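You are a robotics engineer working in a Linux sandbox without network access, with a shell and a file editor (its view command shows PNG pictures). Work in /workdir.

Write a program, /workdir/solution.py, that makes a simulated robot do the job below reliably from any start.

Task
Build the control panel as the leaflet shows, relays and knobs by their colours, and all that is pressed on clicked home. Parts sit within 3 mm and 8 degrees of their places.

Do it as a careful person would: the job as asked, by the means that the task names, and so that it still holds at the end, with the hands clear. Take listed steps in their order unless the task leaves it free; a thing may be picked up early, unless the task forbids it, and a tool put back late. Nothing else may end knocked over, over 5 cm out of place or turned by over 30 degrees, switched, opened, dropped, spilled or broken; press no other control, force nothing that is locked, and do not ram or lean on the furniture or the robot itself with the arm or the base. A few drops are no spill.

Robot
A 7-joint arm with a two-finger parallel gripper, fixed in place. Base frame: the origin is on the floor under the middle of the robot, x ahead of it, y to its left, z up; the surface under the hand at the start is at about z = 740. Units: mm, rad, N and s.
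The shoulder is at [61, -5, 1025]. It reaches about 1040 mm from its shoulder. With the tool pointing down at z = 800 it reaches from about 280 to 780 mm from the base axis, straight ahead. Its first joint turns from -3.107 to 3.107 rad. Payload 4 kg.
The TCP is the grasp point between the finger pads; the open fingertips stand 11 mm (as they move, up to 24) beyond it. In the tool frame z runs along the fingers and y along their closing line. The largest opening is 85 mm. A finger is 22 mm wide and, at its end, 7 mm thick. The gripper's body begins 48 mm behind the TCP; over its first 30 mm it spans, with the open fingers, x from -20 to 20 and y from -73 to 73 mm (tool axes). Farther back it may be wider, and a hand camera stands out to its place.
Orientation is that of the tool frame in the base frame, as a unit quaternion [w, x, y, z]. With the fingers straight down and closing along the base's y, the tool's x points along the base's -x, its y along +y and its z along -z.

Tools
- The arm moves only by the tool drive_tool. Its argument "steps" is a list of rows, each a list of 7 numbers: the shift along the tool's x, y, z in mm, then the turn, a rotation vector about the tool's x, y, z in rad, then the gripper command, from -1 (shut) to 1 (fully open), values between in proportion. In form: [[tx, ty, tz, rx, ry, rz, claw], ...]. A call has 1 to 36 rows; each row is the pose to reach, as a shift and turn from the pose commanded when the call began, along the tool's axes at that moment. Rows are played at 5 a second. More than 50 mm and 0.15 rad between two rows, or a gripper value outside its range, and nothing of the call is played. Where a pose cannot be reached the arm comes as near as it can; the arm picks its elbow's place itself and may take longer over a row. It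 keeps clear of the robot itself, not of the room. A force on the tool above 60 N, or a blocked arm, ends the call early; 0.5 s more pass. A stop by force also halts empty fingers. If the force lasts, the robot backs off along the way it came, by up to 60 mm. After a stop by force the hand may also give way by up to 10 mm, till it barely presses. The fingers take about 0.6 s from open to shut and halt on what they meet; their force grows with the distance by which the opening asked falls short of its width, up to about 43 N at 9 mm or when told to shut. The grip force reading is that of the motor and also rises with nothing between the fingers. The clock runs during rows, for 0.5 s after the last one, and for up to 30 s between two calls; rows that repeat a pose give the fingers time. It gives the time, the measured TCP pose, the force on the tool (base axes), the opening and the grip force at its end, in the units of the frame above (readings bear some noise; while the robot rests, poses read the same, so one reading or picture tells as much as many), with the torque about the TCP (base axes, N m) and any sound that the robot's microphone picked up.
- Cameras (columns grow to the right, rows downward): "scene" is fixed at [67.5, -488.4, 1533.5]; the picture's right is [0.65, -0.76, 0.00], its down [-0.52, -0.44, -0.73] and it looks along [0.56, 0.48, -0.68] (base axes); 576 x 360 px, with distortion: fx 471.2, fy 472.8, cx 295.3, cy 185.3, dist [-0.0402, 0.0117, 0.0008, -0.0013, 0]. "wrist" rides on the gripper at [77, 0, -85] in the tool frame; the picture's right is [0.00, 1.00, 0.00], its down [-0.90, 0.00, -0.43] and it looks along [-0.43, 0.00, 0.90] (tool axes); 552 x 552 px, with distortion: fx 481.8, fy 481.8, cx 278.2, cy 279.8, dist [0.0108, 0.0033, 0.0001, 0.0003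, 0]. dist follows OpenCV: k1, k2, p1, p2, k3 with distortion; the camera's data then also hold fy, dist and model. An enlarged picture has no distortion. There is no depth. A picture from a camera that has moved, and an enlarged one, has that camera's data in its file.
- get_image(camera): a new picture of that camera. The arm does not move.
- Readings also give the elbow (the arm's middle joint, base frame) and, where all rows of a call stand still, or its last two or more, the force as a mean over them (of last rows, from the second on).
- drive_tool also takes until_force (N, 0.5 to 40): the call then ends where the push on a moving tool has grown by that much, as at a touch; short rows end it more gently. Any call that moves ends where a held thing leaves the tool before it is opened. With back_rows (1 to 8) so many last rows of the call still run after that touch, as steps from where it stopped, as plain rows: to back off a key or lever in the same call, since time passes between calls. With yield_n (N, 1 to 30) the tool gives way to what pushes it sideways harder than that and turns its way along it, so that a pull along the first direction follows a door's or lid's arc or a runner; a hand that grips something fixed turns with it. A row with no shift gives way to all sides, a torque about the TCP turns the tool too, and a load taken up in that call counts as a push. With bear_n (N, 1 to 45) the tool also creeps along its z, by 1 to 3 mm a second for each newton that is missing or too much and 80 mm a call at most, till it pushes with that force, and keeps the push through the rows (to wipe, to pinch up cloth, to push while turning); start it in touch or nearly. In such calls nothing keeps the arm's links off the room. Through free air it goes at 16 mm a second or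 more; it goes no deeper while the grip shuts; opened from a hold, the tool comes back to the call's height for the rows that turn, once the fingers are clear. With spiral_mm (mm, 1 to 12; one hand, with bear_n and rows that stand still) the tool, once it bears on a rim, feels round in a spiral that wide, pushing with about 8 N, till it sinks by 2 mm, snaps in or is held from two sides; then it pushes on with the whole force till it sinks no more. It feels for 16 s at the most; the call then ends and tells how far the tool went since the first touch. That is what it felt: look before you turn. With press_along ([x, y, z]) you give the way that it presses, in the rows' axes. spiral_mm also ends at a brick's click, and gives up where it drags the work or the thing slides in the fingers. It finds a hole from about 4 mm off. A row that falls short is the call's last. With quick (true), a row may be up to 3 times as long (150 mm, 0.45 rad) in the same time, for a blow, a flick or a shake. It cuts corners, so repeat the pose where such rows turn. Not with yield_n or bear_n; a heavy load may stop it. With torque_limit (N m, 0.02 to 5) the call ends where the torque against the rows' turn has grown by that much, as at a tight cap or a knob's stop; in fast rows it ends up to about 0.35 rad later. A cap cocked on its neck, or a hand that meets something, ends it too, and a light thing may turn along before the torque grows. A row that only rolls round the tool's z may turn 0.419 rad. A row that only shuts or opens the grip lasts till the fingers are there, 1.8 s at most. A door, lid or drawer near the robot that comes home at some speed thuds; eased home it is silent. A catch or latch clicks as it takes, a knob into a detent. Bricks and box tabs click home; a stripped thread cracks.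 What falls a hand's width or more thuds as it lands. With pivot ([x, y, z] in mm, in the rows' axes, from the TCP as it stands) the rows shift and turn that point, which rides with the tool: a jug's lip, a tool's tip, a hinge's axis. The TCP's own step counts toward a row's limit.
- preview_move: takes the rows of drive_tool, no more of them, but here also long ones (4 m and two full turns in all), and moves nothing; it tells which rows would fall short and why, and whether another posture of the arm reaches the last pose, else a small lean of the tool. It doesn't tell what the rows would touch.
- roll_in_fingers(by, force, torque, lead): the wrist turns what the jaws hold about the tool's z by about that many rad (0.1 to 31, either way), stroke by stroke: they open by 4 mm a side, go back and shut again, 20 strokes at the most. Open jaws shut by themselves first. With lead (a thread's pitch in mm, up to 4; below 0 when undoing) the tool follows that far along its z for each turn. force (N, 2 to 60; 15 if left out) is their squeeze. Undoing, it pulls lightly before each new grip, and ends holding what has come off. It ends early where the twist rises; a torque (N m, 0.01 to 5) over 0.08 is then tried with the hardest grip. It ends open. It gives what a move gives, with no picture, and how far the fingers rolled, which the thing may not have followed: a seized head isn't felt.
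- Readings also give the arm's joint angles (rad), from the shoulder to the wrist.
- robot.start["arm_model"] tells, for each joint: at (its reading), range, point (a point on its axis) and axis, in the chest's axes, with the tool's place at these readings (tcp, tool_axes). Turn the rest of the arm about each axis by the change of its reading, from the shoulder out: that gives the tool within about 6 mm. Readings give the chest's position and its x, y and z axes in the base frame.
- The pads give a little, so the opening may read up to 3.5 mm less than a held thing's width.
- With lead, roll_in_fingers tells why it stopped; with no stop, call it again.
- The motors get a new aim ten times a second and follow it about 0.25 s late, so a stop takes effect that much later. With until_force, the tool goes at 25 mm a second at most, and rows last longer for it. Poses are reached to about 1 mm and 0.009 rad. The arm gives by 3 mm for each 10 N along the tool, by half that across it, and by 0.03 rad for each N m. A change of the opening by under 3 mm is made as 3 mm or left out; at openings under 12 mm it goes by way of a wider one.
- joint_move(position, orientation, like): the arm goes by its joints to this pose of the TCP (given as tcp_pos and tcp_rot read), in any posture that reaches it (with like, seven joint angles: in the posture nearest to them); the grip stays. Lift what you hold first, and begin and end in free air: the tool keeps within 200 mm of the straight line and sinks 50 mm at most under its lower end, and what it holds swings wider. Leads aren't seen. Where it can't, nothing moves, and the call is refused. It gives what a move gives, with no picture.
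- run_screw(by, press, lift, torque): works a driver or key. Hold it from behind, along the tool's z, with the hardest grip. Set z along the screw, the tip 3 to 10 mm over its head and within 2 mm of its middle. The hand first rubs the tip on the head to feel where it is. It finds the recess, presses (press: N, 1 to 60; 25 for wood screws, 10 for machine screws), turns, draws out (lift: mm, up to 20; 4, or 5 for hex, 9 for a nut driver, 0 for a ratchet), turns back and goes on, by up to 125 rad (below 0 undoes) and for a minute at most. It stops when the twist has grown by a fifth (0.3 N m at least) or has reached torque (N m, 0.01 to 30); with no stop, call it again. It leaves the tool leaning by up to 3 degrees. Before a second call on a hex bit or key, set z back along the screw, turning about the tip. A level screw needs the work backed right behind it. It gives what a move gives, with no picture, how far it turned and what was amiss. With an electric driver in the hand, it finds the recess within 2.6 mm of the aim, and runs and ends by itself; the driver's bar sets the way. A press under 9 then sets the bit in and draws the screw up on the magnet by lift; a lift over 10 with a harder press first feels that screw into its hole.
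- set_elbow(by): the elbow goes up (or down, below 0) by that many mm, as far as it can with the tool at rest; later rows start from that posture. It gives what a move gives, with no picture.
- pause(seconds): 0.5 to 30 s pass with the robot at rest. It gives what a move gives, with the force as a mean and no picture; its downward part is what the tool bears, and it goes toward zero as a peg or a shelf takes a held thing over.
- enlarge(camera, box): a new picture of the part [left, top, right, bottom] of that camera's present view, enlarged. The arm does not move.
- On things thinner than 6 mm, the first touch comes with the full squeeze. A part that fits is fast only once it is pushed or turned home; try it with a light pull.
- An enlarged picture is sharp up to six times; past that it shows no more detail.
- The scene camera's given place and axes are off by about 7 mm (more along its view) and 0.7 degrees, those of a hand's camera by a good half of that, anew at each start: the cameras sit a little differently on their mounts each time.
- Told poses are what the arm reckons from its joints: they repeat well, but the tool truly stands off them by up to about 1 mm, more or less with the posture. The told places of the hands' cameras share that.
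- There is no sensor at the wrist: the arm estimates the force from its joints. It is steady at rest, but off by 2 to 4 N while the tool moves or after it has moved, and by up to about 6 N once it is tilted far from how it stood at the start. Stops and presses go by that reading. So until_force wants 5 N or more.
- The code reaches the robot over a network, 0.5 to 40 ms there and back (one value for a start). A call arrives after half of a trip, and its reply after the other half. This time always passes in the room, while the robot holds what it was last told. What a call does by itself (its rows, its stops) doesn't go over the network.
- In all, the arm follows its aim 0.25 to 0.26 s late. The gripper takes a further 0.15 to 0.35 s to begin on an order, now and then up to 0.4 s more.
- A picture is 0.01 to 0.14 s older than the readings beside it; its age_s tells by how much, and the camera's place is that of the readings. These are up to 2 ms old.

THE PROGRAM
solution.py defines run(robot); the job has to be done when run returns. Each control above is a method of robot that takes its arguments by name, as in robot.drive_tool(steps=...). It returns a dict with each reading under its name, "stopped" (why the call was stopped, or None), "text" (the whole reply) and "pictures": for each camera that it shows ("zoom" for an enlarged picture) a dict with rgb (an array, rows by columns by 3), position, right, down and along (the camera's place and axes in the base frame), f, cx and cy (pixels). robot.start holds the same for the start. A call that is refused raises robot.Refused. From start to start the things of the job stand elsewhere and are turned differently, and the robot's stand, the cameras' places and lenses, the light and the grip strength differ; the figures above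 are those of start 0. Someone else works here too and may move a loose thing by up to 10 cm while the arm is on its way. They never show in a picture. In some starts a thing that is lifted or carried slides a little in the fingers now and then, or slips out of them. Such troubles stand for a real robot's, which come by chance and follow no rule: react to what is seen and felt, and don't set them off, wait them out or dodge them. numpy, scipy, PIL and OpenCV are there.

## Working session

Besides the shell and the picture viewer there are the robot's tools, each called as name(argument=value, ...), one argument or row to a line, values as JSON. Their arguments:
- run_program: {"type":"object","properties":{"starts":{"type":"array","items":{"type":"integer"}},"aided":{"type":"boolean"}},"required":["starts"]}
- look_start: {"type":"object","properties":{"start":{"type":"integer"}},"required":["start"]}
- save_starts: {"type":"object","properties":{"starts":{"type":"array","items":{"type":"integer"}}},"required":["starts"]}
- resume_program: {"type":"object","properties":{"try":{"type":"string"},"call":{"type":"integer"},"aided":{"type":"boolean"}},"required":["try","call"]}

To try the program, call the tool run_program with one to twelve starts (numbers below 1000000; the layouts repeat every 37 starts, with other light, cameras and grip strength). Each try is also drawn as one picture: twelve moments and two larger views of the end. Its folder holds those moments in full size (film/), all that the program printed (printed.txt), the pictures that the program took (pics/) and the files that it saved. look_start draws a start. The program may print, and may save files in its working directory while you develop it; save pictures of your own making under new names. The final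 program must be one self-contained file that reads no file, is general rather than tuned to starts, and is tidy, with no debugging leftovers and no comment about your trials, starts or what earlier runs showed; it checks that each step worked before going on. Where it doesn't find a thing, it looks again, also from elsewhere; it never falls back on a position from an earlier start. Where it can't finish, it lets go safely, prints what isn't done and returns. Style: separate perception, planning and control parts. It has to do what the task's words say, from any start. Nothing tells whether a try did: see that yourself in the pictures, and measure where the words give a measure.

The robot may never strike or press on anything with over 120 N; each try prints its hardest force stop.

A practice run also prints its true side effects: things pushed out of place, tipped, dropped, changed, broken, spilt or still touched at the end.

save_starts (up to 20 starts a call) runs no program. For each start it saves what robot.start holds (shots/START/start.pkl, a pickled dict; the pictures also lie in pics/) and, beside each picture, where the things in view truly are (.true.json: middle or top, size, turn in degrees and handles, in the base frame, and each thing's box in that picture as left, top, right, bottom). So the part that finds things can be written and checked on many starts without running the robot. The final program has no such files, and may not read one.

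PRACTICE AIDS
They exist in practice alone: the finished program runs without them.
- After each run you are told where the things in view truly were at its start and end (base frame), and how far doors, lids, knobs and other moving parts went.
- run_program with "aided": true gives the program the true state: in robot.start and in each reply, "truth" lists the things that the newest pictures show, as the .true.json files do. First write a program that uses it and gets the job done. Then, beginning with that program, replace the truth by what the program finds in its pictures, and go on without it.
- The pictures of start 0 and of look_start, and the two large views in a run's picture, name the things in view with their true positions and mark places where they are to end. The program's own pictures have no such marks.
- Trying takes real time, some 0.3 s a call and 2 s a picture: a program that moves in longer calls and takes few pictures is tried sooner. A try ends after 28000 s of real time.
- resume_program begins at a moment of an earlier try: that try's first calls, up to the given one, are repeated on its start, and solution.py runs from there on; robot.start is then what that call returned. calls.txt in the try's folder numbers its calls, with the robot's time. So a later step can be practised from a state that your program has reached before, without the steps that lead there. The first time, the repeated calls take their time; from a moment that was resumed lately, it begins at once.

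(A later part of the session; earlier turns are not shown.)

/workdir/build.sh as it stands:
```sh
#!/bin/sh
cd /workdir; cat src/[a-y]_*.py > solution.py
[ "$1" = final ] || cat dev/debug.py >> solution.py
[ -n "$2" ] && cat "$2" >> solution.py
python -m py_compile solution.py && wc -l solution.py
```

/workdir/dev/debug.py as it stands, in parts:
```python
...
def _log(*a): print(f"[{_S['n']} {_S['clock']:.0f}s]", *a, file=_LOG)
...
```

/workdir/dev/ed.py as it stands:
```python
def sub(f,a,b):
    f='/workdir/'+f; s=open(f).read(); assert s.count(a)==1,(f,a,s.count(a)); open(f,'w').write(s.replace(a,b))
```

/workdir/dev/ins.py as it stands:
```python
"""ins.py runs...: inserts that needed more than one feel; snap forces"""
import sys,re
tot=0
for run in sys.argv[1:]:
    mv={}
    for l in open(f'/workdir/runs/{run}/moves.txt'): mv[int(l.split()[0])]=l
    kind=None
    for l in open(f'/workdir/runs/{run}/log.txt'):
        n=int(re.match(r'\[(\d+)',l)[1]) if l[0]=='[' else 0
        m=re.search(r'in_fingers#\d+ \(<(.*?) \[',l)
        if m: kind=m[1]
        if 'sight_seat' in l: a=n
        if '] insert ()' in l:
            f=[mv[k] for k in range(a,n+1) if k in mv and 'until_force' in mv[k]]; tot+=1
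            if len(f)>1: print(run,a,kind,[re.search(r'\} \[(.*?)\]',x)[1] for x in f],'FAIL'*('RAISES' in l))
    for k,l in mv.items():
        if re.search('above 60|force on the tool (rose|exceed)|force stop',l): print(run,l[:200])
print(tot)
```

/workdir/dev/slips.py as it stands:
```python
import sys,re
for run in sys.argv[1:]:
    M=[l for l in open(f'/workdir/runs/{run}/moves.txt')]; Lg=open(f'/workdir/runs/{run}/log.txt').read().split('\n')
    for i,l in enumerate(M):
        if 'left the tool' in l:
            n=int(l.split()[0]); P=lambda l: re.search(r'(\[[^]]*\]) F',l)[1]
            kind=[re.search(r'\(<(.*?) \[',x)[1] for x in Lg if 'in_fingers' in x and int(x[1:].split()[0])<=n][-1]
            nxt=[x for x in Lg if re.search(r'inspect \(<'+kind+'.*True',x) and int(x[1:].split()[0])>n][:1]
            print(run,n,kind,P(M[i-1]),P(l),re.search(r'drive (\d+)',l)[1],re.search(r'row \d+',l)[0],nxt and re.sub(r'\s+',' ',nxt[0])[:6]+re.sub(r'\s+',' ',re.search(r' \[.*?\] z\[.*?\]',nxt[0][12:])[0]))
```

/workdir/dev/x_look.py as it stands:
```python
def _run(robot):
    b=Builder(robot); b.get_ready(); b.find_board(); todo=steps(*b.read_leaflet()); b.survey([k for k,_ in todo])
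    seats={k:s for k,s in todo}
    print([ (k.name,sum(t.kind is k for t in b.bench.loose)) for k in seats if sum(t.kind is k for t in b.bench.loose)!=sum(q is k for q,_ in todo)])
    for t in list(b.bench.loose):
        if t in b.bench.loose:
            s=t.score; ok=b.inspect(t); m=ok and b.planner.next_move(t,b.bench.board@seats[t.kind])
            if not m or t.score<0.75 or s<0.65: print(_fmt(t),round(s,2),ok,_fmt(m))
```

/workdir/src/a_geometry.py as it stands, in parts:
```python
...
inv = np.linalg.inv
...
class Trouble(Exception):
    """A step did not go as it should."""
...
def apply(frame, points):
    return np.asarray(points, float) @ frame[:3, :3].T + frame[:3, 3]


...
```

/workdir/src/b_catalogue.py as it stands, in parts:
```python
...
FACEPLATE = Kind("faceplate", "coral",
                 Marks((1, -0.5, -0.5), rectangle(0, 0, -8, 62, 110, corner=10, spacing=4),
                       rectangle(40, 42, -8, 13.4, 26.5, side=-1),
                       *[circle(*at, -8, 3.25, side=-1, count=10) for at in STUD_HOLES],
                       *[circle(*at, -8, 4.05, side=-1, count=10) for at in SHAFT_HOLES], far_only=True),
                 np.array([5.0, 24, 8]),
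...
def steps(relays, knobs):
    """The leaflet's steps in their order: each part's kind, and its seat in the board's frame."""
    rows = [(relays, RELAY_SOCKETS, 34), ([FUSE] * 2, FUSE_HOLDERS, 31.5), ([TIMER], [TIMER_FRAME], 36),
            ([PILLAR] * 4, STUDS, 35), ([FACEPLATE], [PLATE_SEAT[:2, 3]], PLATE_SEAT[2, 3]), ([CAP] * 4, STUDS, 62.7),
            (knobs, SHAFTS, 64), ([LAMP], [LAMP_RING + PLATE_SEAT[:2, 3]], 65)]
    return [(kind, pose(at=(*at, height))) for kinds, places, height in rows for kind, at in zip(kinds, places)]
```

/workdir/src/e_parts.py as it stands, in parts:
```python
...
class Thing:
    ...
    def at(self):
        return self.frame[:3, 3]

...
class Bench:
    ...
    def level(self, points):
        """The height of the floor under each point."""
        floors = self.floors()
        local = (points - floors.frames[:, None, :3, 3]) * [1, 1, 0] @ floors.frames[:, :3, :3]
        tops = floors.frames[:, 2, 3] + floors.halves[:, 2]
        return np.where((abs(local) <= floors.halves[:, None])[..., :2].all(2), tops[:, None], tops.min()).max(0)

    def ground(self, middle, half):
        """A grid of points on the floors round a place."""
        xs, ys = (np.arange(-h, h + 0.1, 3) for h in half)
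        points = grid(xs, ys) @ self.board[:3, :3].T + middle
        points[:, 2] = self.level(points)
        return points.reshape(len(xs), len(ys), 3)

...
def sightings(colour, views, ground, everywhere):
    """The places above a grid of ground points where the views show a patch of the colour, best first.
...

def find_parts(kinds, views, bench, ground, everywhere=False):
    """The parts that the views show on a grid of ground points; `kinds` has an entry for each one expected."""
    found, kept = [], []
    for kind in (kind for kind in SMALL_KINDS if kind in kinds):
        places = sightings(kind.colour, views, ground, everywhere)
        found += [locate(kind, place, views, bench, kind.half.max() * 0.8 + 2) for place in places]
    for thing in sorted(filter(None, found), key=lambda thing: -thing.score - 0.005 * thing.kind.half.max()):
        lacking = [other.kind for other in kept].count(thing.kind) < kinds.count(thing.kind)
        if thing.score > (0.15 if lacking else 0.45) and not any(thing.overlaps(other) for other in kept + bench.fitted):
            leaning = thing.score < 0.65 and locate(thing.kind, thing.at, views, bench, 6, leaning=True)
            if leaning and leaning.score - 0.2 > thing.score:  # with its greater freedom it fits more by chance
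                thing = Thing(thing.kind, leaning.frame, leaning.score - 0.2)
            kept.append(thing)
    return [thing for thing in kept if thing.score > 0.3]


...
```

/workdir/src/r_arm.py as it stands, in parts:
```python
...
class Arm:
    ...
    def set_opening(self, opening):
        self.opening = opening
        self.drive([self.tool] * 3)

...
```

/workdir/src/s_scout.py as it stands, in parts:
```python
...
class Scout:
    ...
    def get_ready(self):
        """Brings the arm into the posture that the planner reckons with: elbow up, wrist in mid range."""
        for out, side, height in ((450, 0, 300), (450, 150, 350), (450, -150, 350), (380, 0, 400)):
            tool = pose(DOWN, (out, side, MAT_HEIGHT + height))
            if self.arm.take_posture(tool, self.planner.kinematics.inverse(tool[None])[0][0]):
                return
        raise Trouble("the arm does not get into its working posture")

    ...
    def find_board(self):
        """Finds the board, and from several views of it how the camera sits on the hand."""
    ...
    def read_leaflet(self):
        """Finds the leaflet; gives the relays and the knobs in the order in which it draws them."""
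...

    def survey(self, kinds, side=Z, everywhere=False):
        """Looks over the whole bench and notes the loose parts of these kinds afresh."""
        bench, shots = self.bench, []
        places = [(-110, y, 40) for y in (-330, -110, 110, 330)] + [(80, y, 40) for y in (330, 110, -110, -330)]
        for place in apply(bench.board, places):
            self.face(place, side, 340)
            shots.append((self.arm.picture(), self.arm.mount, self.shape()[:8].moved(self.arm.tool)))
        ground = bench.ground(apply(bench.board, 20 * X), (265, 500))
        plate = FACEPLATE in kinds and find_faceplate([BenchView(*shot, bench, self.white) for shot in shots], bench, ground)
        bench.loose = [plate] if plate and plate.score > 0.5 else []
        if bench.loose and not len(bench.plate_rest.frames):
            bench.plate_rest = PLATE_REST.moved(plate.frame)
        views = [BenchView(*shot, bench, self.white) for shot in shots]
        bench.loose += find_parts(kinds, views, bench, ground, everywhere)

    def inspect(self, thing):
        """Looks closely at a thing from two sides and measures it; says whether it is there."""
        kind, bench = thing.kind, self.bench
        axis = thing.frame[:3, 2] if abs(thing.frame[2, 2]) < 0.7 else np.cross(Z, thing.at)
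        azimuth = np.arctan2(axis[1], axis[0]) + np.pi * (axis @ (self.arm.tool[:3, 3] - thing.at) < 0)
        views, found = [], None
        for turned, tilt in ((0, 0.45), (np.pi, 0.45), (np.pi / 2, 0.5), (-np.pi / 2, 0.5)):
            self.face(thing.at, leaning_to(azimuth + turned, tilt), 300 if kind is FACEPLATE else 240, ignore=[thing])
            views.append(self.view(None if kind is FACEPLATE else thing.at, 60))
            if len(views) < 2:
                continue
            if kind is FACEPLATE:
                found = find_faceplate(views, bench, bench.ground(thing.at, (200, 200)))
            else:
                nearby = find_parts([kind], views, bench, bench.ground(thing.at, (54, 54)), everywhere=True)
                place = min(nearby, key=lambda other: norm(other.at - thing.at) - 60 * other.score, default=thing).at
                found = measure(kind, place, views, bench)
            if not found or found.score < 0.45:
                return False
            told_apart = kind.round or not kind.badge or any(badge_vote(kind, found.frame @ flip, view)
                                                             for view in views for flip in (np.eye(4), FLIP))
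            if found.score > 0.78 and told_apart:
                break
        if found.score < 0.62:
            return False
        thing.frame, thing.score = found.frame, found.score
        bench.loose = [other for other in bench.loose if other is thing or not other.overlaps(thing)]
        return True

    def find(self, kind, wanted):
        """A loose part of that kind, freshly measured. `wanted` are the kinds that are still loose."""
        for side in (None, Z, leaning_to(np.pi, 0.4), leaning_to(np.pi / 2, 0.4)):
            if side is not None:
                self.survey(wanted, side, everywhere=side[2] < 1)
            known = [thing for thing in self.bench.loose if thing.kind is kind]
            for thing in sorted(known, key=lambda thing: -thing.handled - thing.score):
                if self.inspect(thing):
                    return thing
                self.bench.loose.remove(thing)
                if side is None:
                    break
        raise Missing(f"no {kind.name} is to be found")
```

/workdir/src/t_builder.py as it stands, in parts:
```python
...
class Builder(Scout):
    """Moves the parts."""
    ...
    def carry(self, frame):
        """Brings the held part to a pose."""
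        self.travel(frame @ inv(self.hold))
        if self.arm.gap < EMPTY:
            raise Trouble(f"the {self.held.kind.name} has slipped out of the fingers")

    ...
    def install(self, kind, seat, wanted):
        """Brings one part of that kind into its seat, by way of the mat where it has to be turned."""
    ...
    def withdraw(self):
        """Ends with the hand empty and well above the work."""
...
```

```bash
cd /workdir && cat > /tmp/e7.py <<'EOF'
import sys; sys.path.insert(0,'dev')
from ed import sub
sub('src/e_parts.py','''def find_parts(kinds, views, bench, ground, everywhere=False):
    """The parts that the views show on a grid of ground points; `kinds` has an entry for each one expected."""
''','''def find_parts(kinds, views, bench, ground, sought=None):
    """The parts that the views show on a grid of ground points; `kinds` has an entry for each one expected.

    The sought kind is also looked for on the panel, and against any background.
    """
''')
sub('src/e_parts.py','sightings(kind.colour, views, ground, everywhere)\n','sightings(kind.colour, views, ground, kind is sought)\n')
sub('src/e_parts.py','''    def ground(self, middle, half):''','''    def on_panel(self, thing):
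        return self.level(thing.at[None])[0] > self.board[2, 3] + 5

    def ground(self, middle, half):''')
sub('src/s_scout.py','def survey(self, kinds, side=Z, everywhere=False):','def survey(self, kinds, side=Z, sought=None):')
sub('src/s_scout.py','bench, ground, everywhere)','bench, ground, sought)')
sub('src/s_scout.py','(54, 54)), everywhere=True)','(54, 54)), kind)')
sub('src/s_scout.py','self.survey(wanted, side, everywhere=side[2] < 1)','self.survey(wanted, side, kind)')
sub('src/s_scout.py','sorted(known, key=lambda thing: -thing.handled - thing.score):','sorted(known, key=lambda thing: -self.bench.on_panel(thing) - thing.handled - thing.score):')
EOF
python /tmp/e7.py; cat > dev/x_drop.py <<'EOF'
def _run(robot):
    import random
    rnd=random.Random(int(abs(robot.start['tcp_pos'][0]*1000+robot.start['tcp_pos'][1]*7))+SEED)
    b=Builder(robot); b.get_ready(); b.find_board(); todo=steps(*b.read_leaflet()); b.survey([k for k,_ in todo])
    ins=b.insert; st=dict(drop=False)
    def insert(goal):
        if st['drop']:
            st['drop']=False; arm=b.arm; kind=b.held.kind
            g=goal.copy()
            if kind is FACEPLATE: g[:3,3]=b.held.at+rnd.uniform(0.05,1)*(goal[:3,3]-b.held.at); g[2,3]=goal[2,3]+32
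            else: g[:3,3]=apply(b.bench.board,(rnd.uniform(-60,50),rnd.uniform(-105,105),(90 if b.bench.fitted and FACEPLATE in [t.kind for t in b.bench.fitted] else 83)+kind.half[2]))
            b.carry(g); arm.set_opening(arm.gap+4); arm.opening=0
            _log('DROP',kind.name,apply(inv(b.bench.board),g[:3,3]))
            raise Trouble('DROP')
        ins(goal)
    b.insert=insert
    while todo:
        st['drop']=rnd.random()<(PLATE if todo[0][0] is FACEPLATE else OTHER)
        try: b.install(*todo[0],[k for k,_ in todo])
        except (Trouble,Missing) as e:
            print('FAILED',_S['n'],e)
            if todo[0][0] is FACEPLATE: break
        todo.pop(0)
    b.withdraw()
import builtins
_seen=[]
def print(*a,**k):
    if k: return builtins.print(*a,**k)
    t=' '.join(map(str,a)).replace('; trying again','')
    if _seen[-1:]!=[t]: builtins.print(_S['n'],t[:700])
    _seen.append(t)
EOF
(cat dev/x_drop.py; echo "SEED,PLATE,OTHER=0,0.5,0.45") > /tmp/xd.py; ./build.sh dev /tmp/xd.py
```

```text
1717 solution.py
```

run_program(
  starts=[21,24,26,37,38,42],
  aided=true,
)

```text
start 21: the program ran to its end; ended at 60 s after 39 calls; force stops 0; side effects: none; picture: runs/026_start21/film.png
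truly, at the start (base frame, mm): spacer pillar middle [435.0, 21.0, 767.0], turned -92.0 degrees; spacer pillar middle [370.0, 130.0, 767.0], turned -46.0 degrees; spacer pillar middle [683.0, 90.0, 751.0], turned -57.0 degrees; spacer pillar middle [362.0, 339.0, 767.0], turned 117.0 degrees; faceplate middle [593.0, 279.0, 769.0], turned -90.0 degrees; blue relay middle [610.0, -135.0, 759.0], turned -11.0 degrees; orange relay middle [611.0, -219.0, 763.0], turned -90.0 degrees; white relay middle [631.0, -292.0, 759.0], turned 32.0 degrees; yellow relay middle [616.0, -347.0, 759.0], turned 70.0 degrees; fuse carrier middle [675.0, -125.0, 753.0], turned -21.0 degrees; fuse carrier middle [351.0, -273.0, 758.0], turned -19.0 degrees; timer module middle [461.0, -230.0, 762.0], turned -116.0 degrees; retaining cap middle [396.0, 66.0, 757.0], turned 59.0 degrees; retaining cap middle [304.0, 69.0, 749.0], turned 26.0 degrees; retaining cap middle [433.0, 429.0, 749.0], turned -119.0 degrees; retaining cap middle [362.0, 247.0, 757.0], turned -108.0 degrees
truly, at the end (base frame, mm): spacer pillar middle [435.0, 21.0, 767.0], turned -92.0 degrees; spacer pillar middle [370.0, 130.0, 767.0], turned -46.0 degrees; spacer pillar middle [683.0, 90.0, 751.0], turned -57.0 degrees; spacer pillar middle [362.0, 339.0, 767.0], turned 117.0 degrees; faceplate middle [593.0, 279.0, 769.0], turned -90.0 degrees; blue relay middle [610.0, -135.0, 759.0], turned -11.0 degrees; orange relay middle [611.0, -219.0, 763.0], turned -90.0 degrees; white relay middle [631.0, -292.0, 759.0], turned 32.0 degrees; yellow relay middle [616.0, -347.0, 759.0], turned 70.0 degrees; fuse carrier middle [675.0, -125.0, 753.0], turned -21.0 degrees; fuse carrier middle [351.0, -273.0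, 758.0], turned -19.0 degrees; timer module middle [461.0, -230.0, 762.0], turned -116.0 degrees; retaining cap middle [396.0, 66.0, 757.0], turned 59.0 degrees; retaining cap middle [304.0, 69.0, 749.0], turned 26.0 degrees; retaining cap middle [433.0, 429.0, 749.0], turned -119.0 degrees; retaining cap middle [362.0, 247.0, 757.0], turned -108.0 degrees
39 anted), self.bench.board @ seat)
                     ~~~~~~~~~^^^^^^^^^^^^^^
  File "solution.py", line 1416, in find
    for thing in sorted(known, key=lambda thing: -self.bench.on_panel(thing) - thing.handled - thing.score):
                 ~~~~~~^^^^^^^^^^^^^^^^^^^^^^^^^^^^^^^^^^^^^^^^^^^^^^^^^^^^^^^^^^^^^^^^^^^^^^^^^^^^^^^^^^^^
  File "solution.py", line 1416, in <lambda>
    for thing in sorted(known, key=lambda thing: -self.bench.on_panel(thing) - thing.handled - thing.score):
                                                 ^^^^^^^^^^^^^^^^^^^^^^^^^^^
TypeError: The numpy boolean negative, the `-` operator, is not supported, use the `~` operator or the logical_not function instead.

39 cpu 24

start 24: the program ran to its end; ended at 59 s after 37 calls; force stops 0; side effects: none; picture: runs/026_start24/film.png
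truly, at the start (base frame, mm): spacer pillar middle [414.0, 41.0, 767.0], turned 157.0 degrees; spacer pillar middle [380.0, 417.0, 767.0], turned 24.0 degrees; spacer pillar middle [549.0, 480.0, 747.0], turned 170.0 degrees; spacer pillar middle [374.0, 245.0, 767.0], turned -61.0 degrees; faceplate middle [593.0, 329.0, 769.0], turned -90.0 degrees; blue relay middle [495.0, -90.0, 759.0], turned 31.0 degrees; orange relay middle [611.0, -169.0, 763.0], turned -90.0 degrees; white relay middle [570.0, -234.0, 759.0], turned 26.0 degrees; yellow relay middle [588.0, -304.0, 759.0], turned -102.0 degrees; fuse carrier middle [613.0, -128.0, 758.0], turned 151.0 degrees; fuse carrier middle [413.0, -259.0, 758.0], turned -17.0 degrees; timer module middle [526.0, -183.0, 762.0], turned 90.0 degrees; retaining cap middle [443.0, 107.0, 757.0], turned -31.0 degrees; retaining cap middle [506.0, 293.0, 757.0], turned -165.0 degrees; retaining cap middle [306.0, 55.0, 747.0], turned 103.0 degrees; retaining cap middle [446.0, 394.0, 757.0], turned 93.0 degrees
truly, at the end (base frame, mm): spacer pillar middle [414.0, 41.0, 767.0], turned 157.0 degrees; spacer pillar middle [380.0, 417.0, 767.0], turned 24.0 degrees; spacer pillar middle [549.0, 480.0, 747.0], turned 170.0 degrees; spacer pillar middle [374.0, 245.0, 767.0], turned -61.0 degrees; faceplate middle [593.0, 329.0, 769.0], turned -90.0 degrees; blue relay middle [495.0, -90.0, 759.0], turned 31.0 degrees; orange relay middle [611.0, -169.0, 763.0], turned -90.0 degrees; white relay middle [570.0, -234.0, 759.0], turned 26.0 degrees; yellow relay middle [588.0, -304.0, 759.0], turned -102.0 degrees; fuse carrier middle [613.0, -128.0, 758.0], turned 151.0 degrees; fuse carrier middle [413.0, -259.0,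 758.0], turned -17.0 degrees; timer module middle [526.0, -183.0, 762.0], turned 90.0 degrees; retaining cap middle [443.0, 107.0, 757.0], turned -31.0 degrees; retaining cap middle [506.0, 293.0, 757.0], turned -165.0 degrees; retaining cap middle [306.0, 55.0, 747.0], turned 103.0 degrees; retaining cap middle [446.0, 394.0, 757.0], turned 93.0 degrees
37 anted), self.bench.board @ seat)
                     ~~~~~~~~~^^^^^^^^^^^^^^
  File "solution.py", line 1416, in find
    for thing in sorted(known, key=lambda thing: -self.bench.on_panel(thing) - thing.handled - thing.score):
                 ~~~~~~^^^^^^^^^^^^^^^^^^^^^^^^^^^^^^^^^^^^^^^^^^^^^^^^^^^^^^^^^^^^^^^^^^^^^^^^^^^^^^^^^^^^
  File "solution.py", line 1416, in <lambda>
    for thing in sorted(known, key=lambda thing: -self.bench.on_panel(thing) - thing.handled - thing.score):
                                                 ^^^^^^^^^^^^^^^^^^^^^^^^^^^
TypeError: The numpy boolean negative, the `-` operator, is not supported, use the `~` operator or the logical_not function instead.

37 cpu 23

start 26: the program ran to its end; ended at 71 s after 41 calls; force stops 0; side effects: none; picture: runs/026_start26/film.png
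truly, at the start (base frame, mm): spacer pillar middle [489.0, 159.0, 767.0], turned -126.0 degrees; spacer pillar middle [489.0, 572.0, 757.0], turned -17.0 degrees; spacer pillar middle [390.0, 177.0, 767.0], turned 10.0 degrees; spacer pillar middle [432.0, 573.0, 757.0], turned -89.0 degrees; faceplate middle [643.0, 429.0, 769.0], turned -90.0 degrees; blue relay middle [564.0, -17.0, 759.0], turned -44.0 degrees; orange relay middle [671.0, -78.0, 759.0], turned -179.0 degrees; white relay middle [637.0, -107.0, 759.0], turned -3.0 degrees; yellow relay middle [676.0, -167.0, 759.0], turned 156.0 degrees; fuse carrier middle [736.0, 118.0, 753.0], turned -7.0 degrees; fuse carrier middle [392.0, -78.0, 758.0], turned 118.0 degrees; timer module middle [523.0, -179.0, 762.0], turned 10.0 degrees; retaining cap middle [447.0, 239.0, 757.0], turned 155.0 degrees; retaining cap middle [423.0, 71.0, 757.0], turned -36.0 degrees; retaining cap middle [447.0, 361.0, 757.0], turned -20.0 degrees; retaining cap middle [408.0, 230.0, 757.0], turned -6.0 degrees
truly, at the end (base frame, mm): spacer pillar middle [489.0, 159.0, 767.0], turned -126.0 degrees; spacer pillar middle [390.0, 177.0, 767.0], turned 10.0 degrees; blue relay middle [564.0, -17.0, 759.0], turned -44.0 degrees; orange relay middle [671.0, -78.0, 759.0], turned -179.0 degrees; white relay middle [637.0, -107.0, 759.0], turned -3.0 degrees; yellow relay middle [676.0, -167.0, 759.0], turned 156.0 degrees; fuse carrier middle [736.0, 118.0, 753.0], turned -7.0 degrees; fuse carrier middle [392.0, -78.0, 758.0], turned 118.0 degrees; timer module middle [523.0, -179.0, 762.0], turned 10.0 degrees; retaining cap middle [447.0, 239.0, 757.0], turned 155.0 degrees; retaining cap middle [423.0, 71.0, 757.0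], turned -36.0 degrees; retaining cap middle [447.0, 361.0, 757.0], turned -20.0 degrees; retaining cap middle [408.0, 230.0, 757.0], turned -6.0 degrees; teal knob middle [431.0, -7.0, 759.0], turned -71.0 degrees; purple knob middle [461.0, -88.0, 759.0], turned 170.0 degrees; white knob middle [542.0, -122.0, 759.0], turned 116.0 degrees
41 anted), self.bench.board @ seat)
                     ~~~~~~~~~^^^^^^^^^^^^^^
  File "solution.py", line 1416, in find
    for thing in sorted(known, key=lambda thing: -self.bench.on_panel(thing) - thing.handled - thing.score):
                 ~~~~~~^^^^^^^^^^^^^^^^^^^^^^^^^^^^^^^^^^^^^^^^^^^^^^^^^^^^^^^^^^^^^^^^^^^^^^^^^^^^^^^^^^^^
  File "solution.py", line 1416, in <lambda>
    for thing in sorted(known, key=lambda thing: -self.bench.on_panel(thing) - thing.handled - thing.score):
                                                 ^^^^^^^^^^^^^^^^^^^^^^^^^^^
TypeError: The numpy boolean negative, the `-` operator, is not supported, use the `~` operator or the logical_not function instead.

41 cpu 23

start 37: the program ran to its end; ended at 64 s after 37 calls; force stops 0; side effects: none; picture: runs/026_start37/film.png
truly, at the start (base frame, mm): spacer pillar middle [486.0, 49.0, 767.0], turned -101.0 degrees; spacer pillar middle [452.0, 229.0, 767.0], turned 58.0 degrees; spacer pillar middle [783.0, 101.0, 751.0], turned -96.0 degrees; spacer pillar middle [479.0, 318.0, 767.0], turned -1.0 degrees; faceplate middle [693.0, 279.0, 769.0], turned -90.0 degrees; blue relay middle [764.0, -169.0, 759.0], turned -5.0 degrees; orange relay middle [745.0, -223.0, 759.0], turned -49.0 degrees; white relay middle [639.0, -257.0, 759.0], turned 0.0 degrees; yellow relay middle [684.0, -365.0, 759.0], turned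 27.0 degrees; fuse carrier middle [764.0, -86.0, 758.0], turned 168.0 degrees; fuse carrier middle [466.0, -224.0, 758.0], turned 118.0 degrees; timer module middle [537.0, -274.0, 762.0], turned 98.0 degrees; retaining cap middle [525.0, 114.0, 757.0], turned 104.0 degrees; retaining cap middle [543.0, 276.0, 757.0], turned -100.0 degrees; retaining cap middle [786.0, 281.0, 747.0], turned -54.0 degrees; retaining cap middle [727.0, 108.0, 757.0], turned -175.0 degrees
truly, at the end (base frame, mm): spacer pillar middle [486.0, 49.0, 767.0], turned -101.0 degrees; spacer pillar middle [452.0, 229.0, 767.0], turned 58.0 degrees; spacer pillar middle [783.0, 101.0, 751.0], turned -96.0 degrees; spacer pillar middle [479.0, 318.0, 767.0], turned -1.0 degrees; faceplate middle [693.0, 279.0, 769.0], turned -90.0 degrees; blue relay middle [764.0, -169.0, 759.0], turned -5.0 degrees; orange relay middle [745.0, -223.0, 759.0], turned -49.0 degrees; white relay middle [639.0, -257.0, 759.0], turned 0.0 degrees; yellow relay middle [684.0, -365.0, 759.0], turned 27.0 degrees; fuse carrier middle [764.0, -86.0, 758.0], turned 168.0 degrees; fuse carrier middle [466.0, -224.0, 758.0], turned 118.0 degrees; timer module middle [537.0, -274.0, 762.0], turned 98.0 degrees; retaining cap middle [525.0, 114.0, 757.0], turned 104.0 degrees; retaining cap middle [543.0, 276.0, 757.0], turned -100.0 degrees; retaining cap middle [786.0, 281.0, 747.0], turned -54.0 degrees; retaining cap middle [727.0, 108.0, 757.0], turned -175.0 degrees
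37 anted), self.bench.board @ seat)
                     ~~~~~~~~~^^^^^^^^^^^^^^
  File "solution.py", line 1416, in find
    for thing in sorted(known, key=lambda thing: -self.bench.on_panel(thing) - thing.handled - thing.score):
                 ~~~~~~^^^^^^^^^^^^^^^^^^^^^^^^^^^^^^^^^^^^^^^^^^^^^^^^^^^^^^^^^^^^^^^^^^^^^^^^^^^^^^^^^^^^
  File "solution.py", line 1416, in <lambda>
    for thing in sorted(known, key=lambda thing: -self.bench.on_panel(thing) - thing.handled - thing.score):
                                                 ^^^^^^^^^^^^^^^^^^^^^^^^^^^
TypeError: The numpy boolean negative, the `-` operator, is not supported, use the `~` operator or the logical_not function instead.

37 cpu 23

start 38: the program ran to its end; ended at 65 s after 39 calls; force stops 0; side effects: none; picture: runs/026_start38/film.png
truly, at the start (base frame, mm): spacer pillar middle [359.0, 67.0, 767.0], turned 58.0 degrees; spacer pillar middle [624.0, 71.0, 757.0], turned -117.0 degrees; spacer pillar middle [592.0, 70.0, 767.0], turned 1.0 degrees; spacer pillar middle [397.0, 387.0, 767.0], turned 14.0 degrees; faceplate middle [543.0, 279.0, 769.0], turned -90.0 degrees; blue relay middle [574.0, -128.0, 759.0], turned -144.0 degrees; orange relay middle [521.0, -253.0, 759.0], turned 53.0 degrees; white relay middle [533.0, -293.0, 759.0], turned 138.0 degrees; yellow relay middle [561.0, -331.0, 763.0], turned -90.0 degrees; fuse carrier middle [574.0, 4.0, 758.0], turned 86.0 degrees; fuse carrier middle [296.0, -243.0, 758.0], turned -94.0 degrees; timer module middle [371.0, -334.0, 762.0], turned -157.0 degrees; retaining cap middle [368.0, 135.0, 757.0], turned 21.0 degrees; retaining cap middle [276.0, -16.0, 747.0], turned 157.0 degrees; retaining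 cap middle [289.0, 399.0, 757.0], turned -65.0 degrees; retaining cap middle [393.0, 244.0, 757.0], turned 67.0 degrees
truly, at the end (base frame, mm): spacer pillar middle [359.0, 67.0, 767.0], turned 58.0 degrees; spacer pillar middle [624.0, 71.0, 757.0], turned -117.0 degrees; spacer pillar middle [592.0, 70.0, 767.0], turned 1.0 degrees; spacer pillar middle [397.0, 387.0, 767.0], turned 14.0 degrees; faceplate middle [543.0, 279.0, 769.0], turned -90.0 degrees; blue relay middle [574.0, -128.0, 759.0], turned -144.0 degrees; orange relay middle [521.0, -253.0, 759.0], turned 53.0 degrees; white relay middle [533.0, -293.0, 759.0], turned 138.0 degrees; yellow relay middle [561.0, -331.0, 763.0], turned -90.0 degrees; fuse carrier middle [574.0, 4.0, 758.0], turned 86.0 degrees; fuse carrier middle [296.0, -243.0, 758.0], turned -94.0 degrees; timer module middle [371.0, -334.0, 762.0], turned -157.0 degrees; retaining cap middle [368.0, 135.0, 757.0], turned 21.0 degrees; retaining cap middle [276.0, -16.0, 747.0], turned 157.0 degrees; retaining cap middle [289.0, 399.0, 757.0], turned -65.0 degrees; retaining cap middle [393.0, 244.0, 757.0], turned 67.0 degrees
39 anted), self.bench.board @ seat)
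                     ~~~~~~~~~^^^^^^^^^^^^^^
  File "solution.py", line 1416, in find
    for thing in sorted(known, key=lambda thing: -self.bench.on_panel(thing) - thing.handled - thing.score):
                 ~~~~~~^^^^^^^^^^^^^^^^^^^^^^^^^^^^^^^^^^^^^^^^^^^^^^^^^^^^^^^^^^^^^^^^^^^^^^^^^^^^^^^^^^^^
  File "solution.py", line 1416, in <lambda>
    for thing in sorted(known, key=lambda thing: -self.bench.on_panel(thing) - thing.handled - thing.score):
                                                 ^^^^^^^^^^^^^^^^^^^^^^^^^^^
TypeError: The numpy boolean negative, the `-` operator, is not supported, use the `~` operator or the logical_not function instead.

39 cpu 24

start 42: the program ran to its end; ended at 67 s after 37 calls; force stops 0; side effects: none; picture: runs/026_start42/film.png
truly, at the start (base frame, mm): spacer pillar middle [492.0, 214.0, 767.0], turned -118.0 degrees; spacer pillar middle [562.0, 498.0, 767.0], turned 91.0 degrees; spacer pillar middle [589.0, 453.0, 767.0], turned 139.0 degrees; spacer pillar middle [458.0, 469.0, 767.0], turned 11.0 degrees; faceplate middle [693.0, 379.0, 769.0], turned -90.0 degrees; blue relay middle [670.0, -45.0, 759.0], turned 78.0 degrees; orange relay middle [711.0, -119.0, 763.0], turned -90.0 degrees; white relay middle [672.0, -146.0, 759.0], turned 8.0 degrees; yellow relay middle [677.0, -201.0, 759.0], turned -171.0 degrees; fuse carrier middle [425.0, 137.0, 748.0], turned -160.0 degrees; fuse carrier middle [503.0, -159.0, 758.0], turned -28.0 degrees; timer module middle [558.0, -266.0, 762.0], turned 20.0 degrees; retaining cap middle [532.0, 233.0, 757.0], turned -33.0 degrees; retaining cap middle [540.0, 414.0, 757.0], turned 27.0 degrees; retaining cap middle [452.0, 503.0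, 757.0], turned -29.0 degrees; retaining cap middle [724.0, 194.0, 757.0], turned -63.0 degrees
truly, at the end (base frame, mm): spacer pillar middle [492.0, 214.0, 767.0], turned -118.0 degrees; spacer pillar middle [562.0, 498.0, 767.0], turned 91.0 degrees; spacer pillar middle [589.0, 453.0, 767.0], turned 139.0 degrees; spacer pillar middle [458.0, 469.0, 767.0], turned 11.0 degrees; faceplate middle [693.0, 379.0, 769.0], turned -90.0 degrees; blue relay middle [670.0, -45.0, 759.0], turned 78.0 degrees; orange relay middle [711.0, -119.0, 763.0], turned -90.0 degrees; white relay middle [672.0, -146.0, 759.0], turned 8.0 degrees; yellow relay middle [677.0, -201.0, 759.0], turned -171.0 degrees; fuse carrier middle [425.0, 137.0, 748.0], turned -160.0 degrees; fuse carrier middle [503.0, -159.0, 758.0], turned -28.0 degrees; timer module middle [558.0, -266.0, 762.0], turned 20.0 degrees; retaining cap middle [532.0, 233.0, 757.0], turned -33.0 degrees; retaining cap middle [540.0, 414.0, 757.0], turned 27.0 degrees; retaining cap middle [452.0, 503.0, 757.0], turned -29.0 degrees; retaining cap middle [724.0, 194.0, 757.0], turned -63.0 degrees
37 anted), self.bench.board @ seat)
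                     ~~~~~~~~~^^^^^^^^^^^^^^
  File "solution.py", line 1416, in find
    for thing in sorted(known, key=lambda thing: -self.bench.on_panel(thing) - thing.handled - thing.score):
                 ~~~~~~^^^^^^^^^^^^^^^^^^^^^^^^^^^^^^^^^^^^^^^^^^^^^^^^^^^^^^^^^^^^^^^^^^^^^^^^^^^^^^^^^^^^
  File "solution.py", line 1416, in <lambda>
    for thing in sorted(known, key=lambda thing: -self.bench.on_panel(thing) - thing.handled - thing.score):
                                                 ^^^^^^^^^^^^^^^^^^^^^^^^^^^
TypeError: The numpy boolean negative, the `-` operator, is not supported, use the `~` operator or the logical_not function instead.

37 cpu 29
```

```bash
cd /workdir && python - <<'EOF'
import sys; sys.path.insert(0,'dev')
from ed import sub
sub('src/s_scout.py','sorted(known, key=lambda thing: -self.bench.on_panel(thing) - thing.handled - thing.score):','sorted(known, key=lambda thing: -thing.score - thing.handled - self.bench.on_panel(thing)):')
EOF
./build.sh dev /tmp/xd.py; python -m pyflakes solution.py 2>&1 | head -5; nproc; rm -rf runs/026_*
```

```text
1717 solution.py
python3.13: No module named pyflakes
2
```

run_program(
  starts=[21,26,24],
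  aided=true,
)

```text
start 21: the program ran to its end; ended at 1463 s after 892 calls; force stops 0; side effects: none; picture: runs/027_start21/film.png
truly, at the start (base frame, mm): spacer pillar middle [435.0, 21.0, 767.0], turned -92.0 degrees; spacer pillar middle [370.0, 130.0, 767.0], turned -46.0 degrees; spacer pillar middle [683.0, 90.0, 751.0], turned -57.0 degrees; spacer pillar middle [362.0, 339.0, 767.0], turned 117.0 degrees; faceplate middle [593.0, 279.0, 769.0], turned -90.0 degrees; blue relay middle [610.0, -135.0, 759.0], turned -11.0 degrees; orange relay middle [611.0, -219.0, 763.0], turned -90.0 degrees; white relay middle [631.0, -292.0, 759.0], turned 32.0 degrees; yellow relay middle [616.0, -347.0, 759.0], turned 70.0 degrees; fuse carrier middle [675.0, -125.0, 753.0], turned -21.0 degrees; fuse carrier middle [351.0, -273.0, 758.0], turned -19.0 degrees; timer module middle [461.0, -230.0, 762.0], turned -116.0 degrees; retaining cap middle [396.0, 66.0, 757.0], turned 59.0 degrees; retaining cap middle [304.0, 69.0, 749.0], turned 26.0 degrees; retaining cap middle [433.0, 429.0, 749.0], turned -119.0 degrees; retaining cap middle [362.0, 247.0, 757.0], turned -108.0 degrees
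truly, at the end (base frame, mm): spacer pillar middle [483.0, 103.0, 785.0], turned -142.0 degrees; spacer pillar middle [580.0, -89.0, 785.0], turned -36.0 degrees; spacer pillar middle [683.0, 90.0, 751.0], turned -59.0 degrees; spacer pillar middle [484.0, -89.0, 785.0], turned -52.0 degrees; faceplate middle [543.0, 39.0, 819.0], turned -91.0 degrees; timer module middle [571.0, 49.0, 786.0], turned -90.0 degrees; retaining cap middle [396.0, 66.0, 757.0], turned 59.0 degrees; retaining cap middle [304.0, 69.0, 749.0], turned 26.0 degrees; retaining cap middle [433.0, 429.0, 749.0], turned -119.0 degrees; retaining cap middle [362.0, 247.0, 757.0], turned -108.0 degrees; teal knob middle [533.0, -193.0, 759.0], turned -62.0 degrees; purple knob middle [522.0, -252.0, 759.0], turned -2.0 degrees; white knob middle [579.0, -268.0, 759.0], turned 153.0 degrees; pilot lamp lens middle [340.0, 144.0, 758.0], turned -12.0 degrees; panel chassis middle [531.0, 7.0, 783.0], turned -90.0 degrees; panel leaflet middle [796.0, 7.0, 873.0], turned -90.0 degrees
79 yellow relay: the yellow relay has moved
152 yellow relay: DROP
362 fuse carrier: the fuse carrier cannot be gripped
413 fuse carrier: DROP
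418 fuse carrier: the fuse carrier cannot be gripped
446 FAILED 446 the fuse carrier could not be fitted
529 spacer pillar: DROP
538 spacer pillar: the spacer pillar cannot be gripped
648 FAILED 648 the spacer pillar could not be fitted
682 spacer pillar: DROP
837 faceplate: DROP
891 FAILED 891 no faceplate is to be found
892 cpu 140

start 26: the program ran to its end; ended at 2713 s after 1522 calls; force stops 2, the hardest at 80 N; side effects: none; picture: runs/027_start26/film.png
truly, at the start (base frame, mm): spacer pillar middle [489.0, 159.0, 767.0], turned -126.0 degrees; spacer pillar middle [489.0, 572.0, 757.0], turned -17.0 degrees; spacer pillar middle [390.0, 177.0, 767.0], turned 10.0 degrees; spacer pillar middle [432.0, 573.0, 757.0], turned -89.0 degrees; faceplate middle [643.0, 429.0, 769.0], turned -90.0 degrees; blue relay middle [564.0, -17.0, 759.0], turned -44.0 degrees; orange relay middle [671.0, -78.0, 759.0], turned -179.0 degrees; white relay middle [637.0, -107.0, 759.0], turned -3.0 degrees; yellow relay middle [676.0, -167.0, 759.0], turned 156.0 degrees; fuse carrier middle [736.0, 118.0, 753.0], turned -7.0 degrees; fuse carrier middle [392.0, -78.0, 758.0], turned 118.0 degrees; timer module middle [523.0, -179.0, 762.0], turned 10.0 degrees; retaining cap middle [447.0, 239.0, 757.0], turned 155.0 degrees; retaining cap middle [423.0, 71.0, 757.0], turned -36.0 degrees; retaining cap middle [447.0, 361.0, 757.0], turned -20.0 degrees; retaining cap middle [408.0, 230.0, 757.0], turned -6.0 degrees
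truly, at the end (base frame, mm): spacer pillar middle [515.0, 36.0, 757.0], turned -84.0 degrees; faceplate middle [582.0, 157.0, 811.0], turned -90.0 degrees; fuse carrier middle [517.0, -20.0, 759.0], turned 29.0 degrees; timer module middle [596.0, -34.0, 775.0], turned -1.0 degrees; retaining cap middle [534.0, 61.0, 813.0], turned 125.0 degrees; retaining cap middle [630.0, 253.0, 813.0], turned -50.0 degrees; retaining cap middle [534.0, 253.0, 813.0], turned -6.0 degrees; teal knob middle [540.0, 157.0, 814.0], turned -95.0 degrees; purple knob middle [631.0, 62.0, 829.0], turned -161.0 degrees; white knob middle [540.0, 212.0, 814.0], turned 167.0 degrees; pilot lamp lens middle [582.0, 61.0, 815.0], turned -104.0 degrees; panel chassis middle [582.0, 157.0, 783.0], turned -90.0 degrees; control panel board middle [551.0, 157.0, 750.0], turned -90.0 degrees; panel leaflet middle [846.0, 164.0, 873.0], turned -90.0 degrees
166 yellow relay: DROP
343 white relay: DROP
402 fuse carrier: the fuse carrier has moved
436 fuse carrier: DROP
643 FAILED 643 no fuse carrier is to be found
775 FAILED 775 no timer module is to be found
790 spacer pillar: DROP
868 spacer pillar: stopped in row 3: the force on the tool passed its limit at 80 N (the readings are from after the stop); the commanded pose is now the measured one
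1026 FAILED 1026 no spacer pillar is to be found
1188 white knob: DROP
1256 teal knob: DROP
1305 teal knob: the fingers meet something at the teal knob
1371 purple knob: DROP
1428 FAILED 1428 no purple knob is to be found
1442 lamp lens: stopped in row 29: the force on the tool passed its limit at 65 N (the readings are from after the stop); the commanded pose is now the measured one
1522 cpu 446

start 24: the program ran to its end; ended at 1448 s after 814 calls; force stops 0; side effects: none; picture: runs/027_start24/film.png
truly, at the start (base frame, mm): spacer pillar middle [414.0, 41.0, 767.0], turned 157.0 degrees; spacer pillar middle [380.0, 417.0, 767.0], turned 24.0 degrees; spacer pillar middle [549.0, 480.0, 747.0], turned 170.0 degrees; spacer pillar middle [374.0, 245.0, 767.0], turned -61.0 degrees; faceplate middle [593.0, 329.0, 769.0], turned -90.0 degrees; blue relay middle [495.0, -90.0, 759.0], turned 31.0 degrees; orange relay middle [611.0, -169.0, 763.0], turned -90.0 degrees; white relay middle [570.0, -234.0, 759.0], turned 26.0 degrees; yellow relay middle [588.0, -304.0, 759.0], turned -102.0 degrees; fuse carrier middle [613.0, -128.0, 758.0], turned 151.0 degrees; fuse carrier middle [413.0, -259.0, 758.0], turned -17.0 degrees; timer module middle [526.0, -183.0, 762.0], turned 90.0 degrees; retaining cap middle [443.0, 107.0, 757.0], turned -31.0 degrees; retaining cap middle [506.0, 293.0, 757.0], turned -165.0 degrees; retaining cap middle [306.0, 55.0, 747.0], turned 103.0 degrees; retaining cap middle [446.0, 394.0, 757.0], turned 93.0 degrees
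truly, at the end (base frame, mm): spacer pillar middle [380.0, 417.0, 767.0], turned 24.0 degrees; spacer pillar middle [549.0, 480.0, 747.0], turned 170.0 degrees; spacer pillar middle [580.0, 153.0, 785.0], turned -108.0 degrees; faceplate middle [541.0, 75.0, 824.0], turned -92.0 degrees; blue relay middle [528.0, 35.0, 784.0], turned -90.0 degrees; orange relay middle [528.0, 123.0, 784.0], turned -90.0 degrees; yellow relay middle [528.0, 79.0, 784.0], turned -90.0 degrees; fuse carrier middle [414.0, -258.0, 759.0], turned 70.0 degrees; retaining cap middle [443.0, 107.0, 757.0], turned -31.0 degrees; retaining cap middle [506.0, 293.0, 757.0], turned -165.0 degrees; retaining cap middle [306.0, 55.0, 747.0], turned 103.0 degrees; retaining cap middle [446.0, 394.0, 757.0], turned 93.0 degrees; teal knob middle [362.0, -140.0, 759.0], turned -167.0 degrees; purple knob middle [457.0, -183.0, 759.0], turned -132.0 degrees; white knob middle [476.0, -233.0, 759.0], turned -90.0 degrees; pilot lamp lens middle [318.0, -130.0, 747.0], turned 156.0 degrees
104 yellow relay: DROP
261 white relay: DROP
368 fuse carrier: DROP
373 fuse carrier: the fuse carrier cannot be gripped
405 FAILED 405 the fuse carrier could not be fitted
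409 fuse carrier: the fuse carrier cannot be gripped
453 FAILED 453 the fuse carrier could not be fitted
487 timer module: DROP
599 spacer pillar: DROP
604 spacer pillar: the spacer pillar cannot be gripped
644 FAILED 644 the spacer pillar could not be fitted
648 spacer pillar: the spacer pillar cannot be gripped
692 FAILED 692 the spacer pillar could not be fitted
696 spacer pillar: the spacer pillar cannot be gripped
740 FAILED 740 the spacer pillar could not be fitted
755 faceplate: DROP
813 FAILED 813 no faceplate is to be found
814 cpu 183
```

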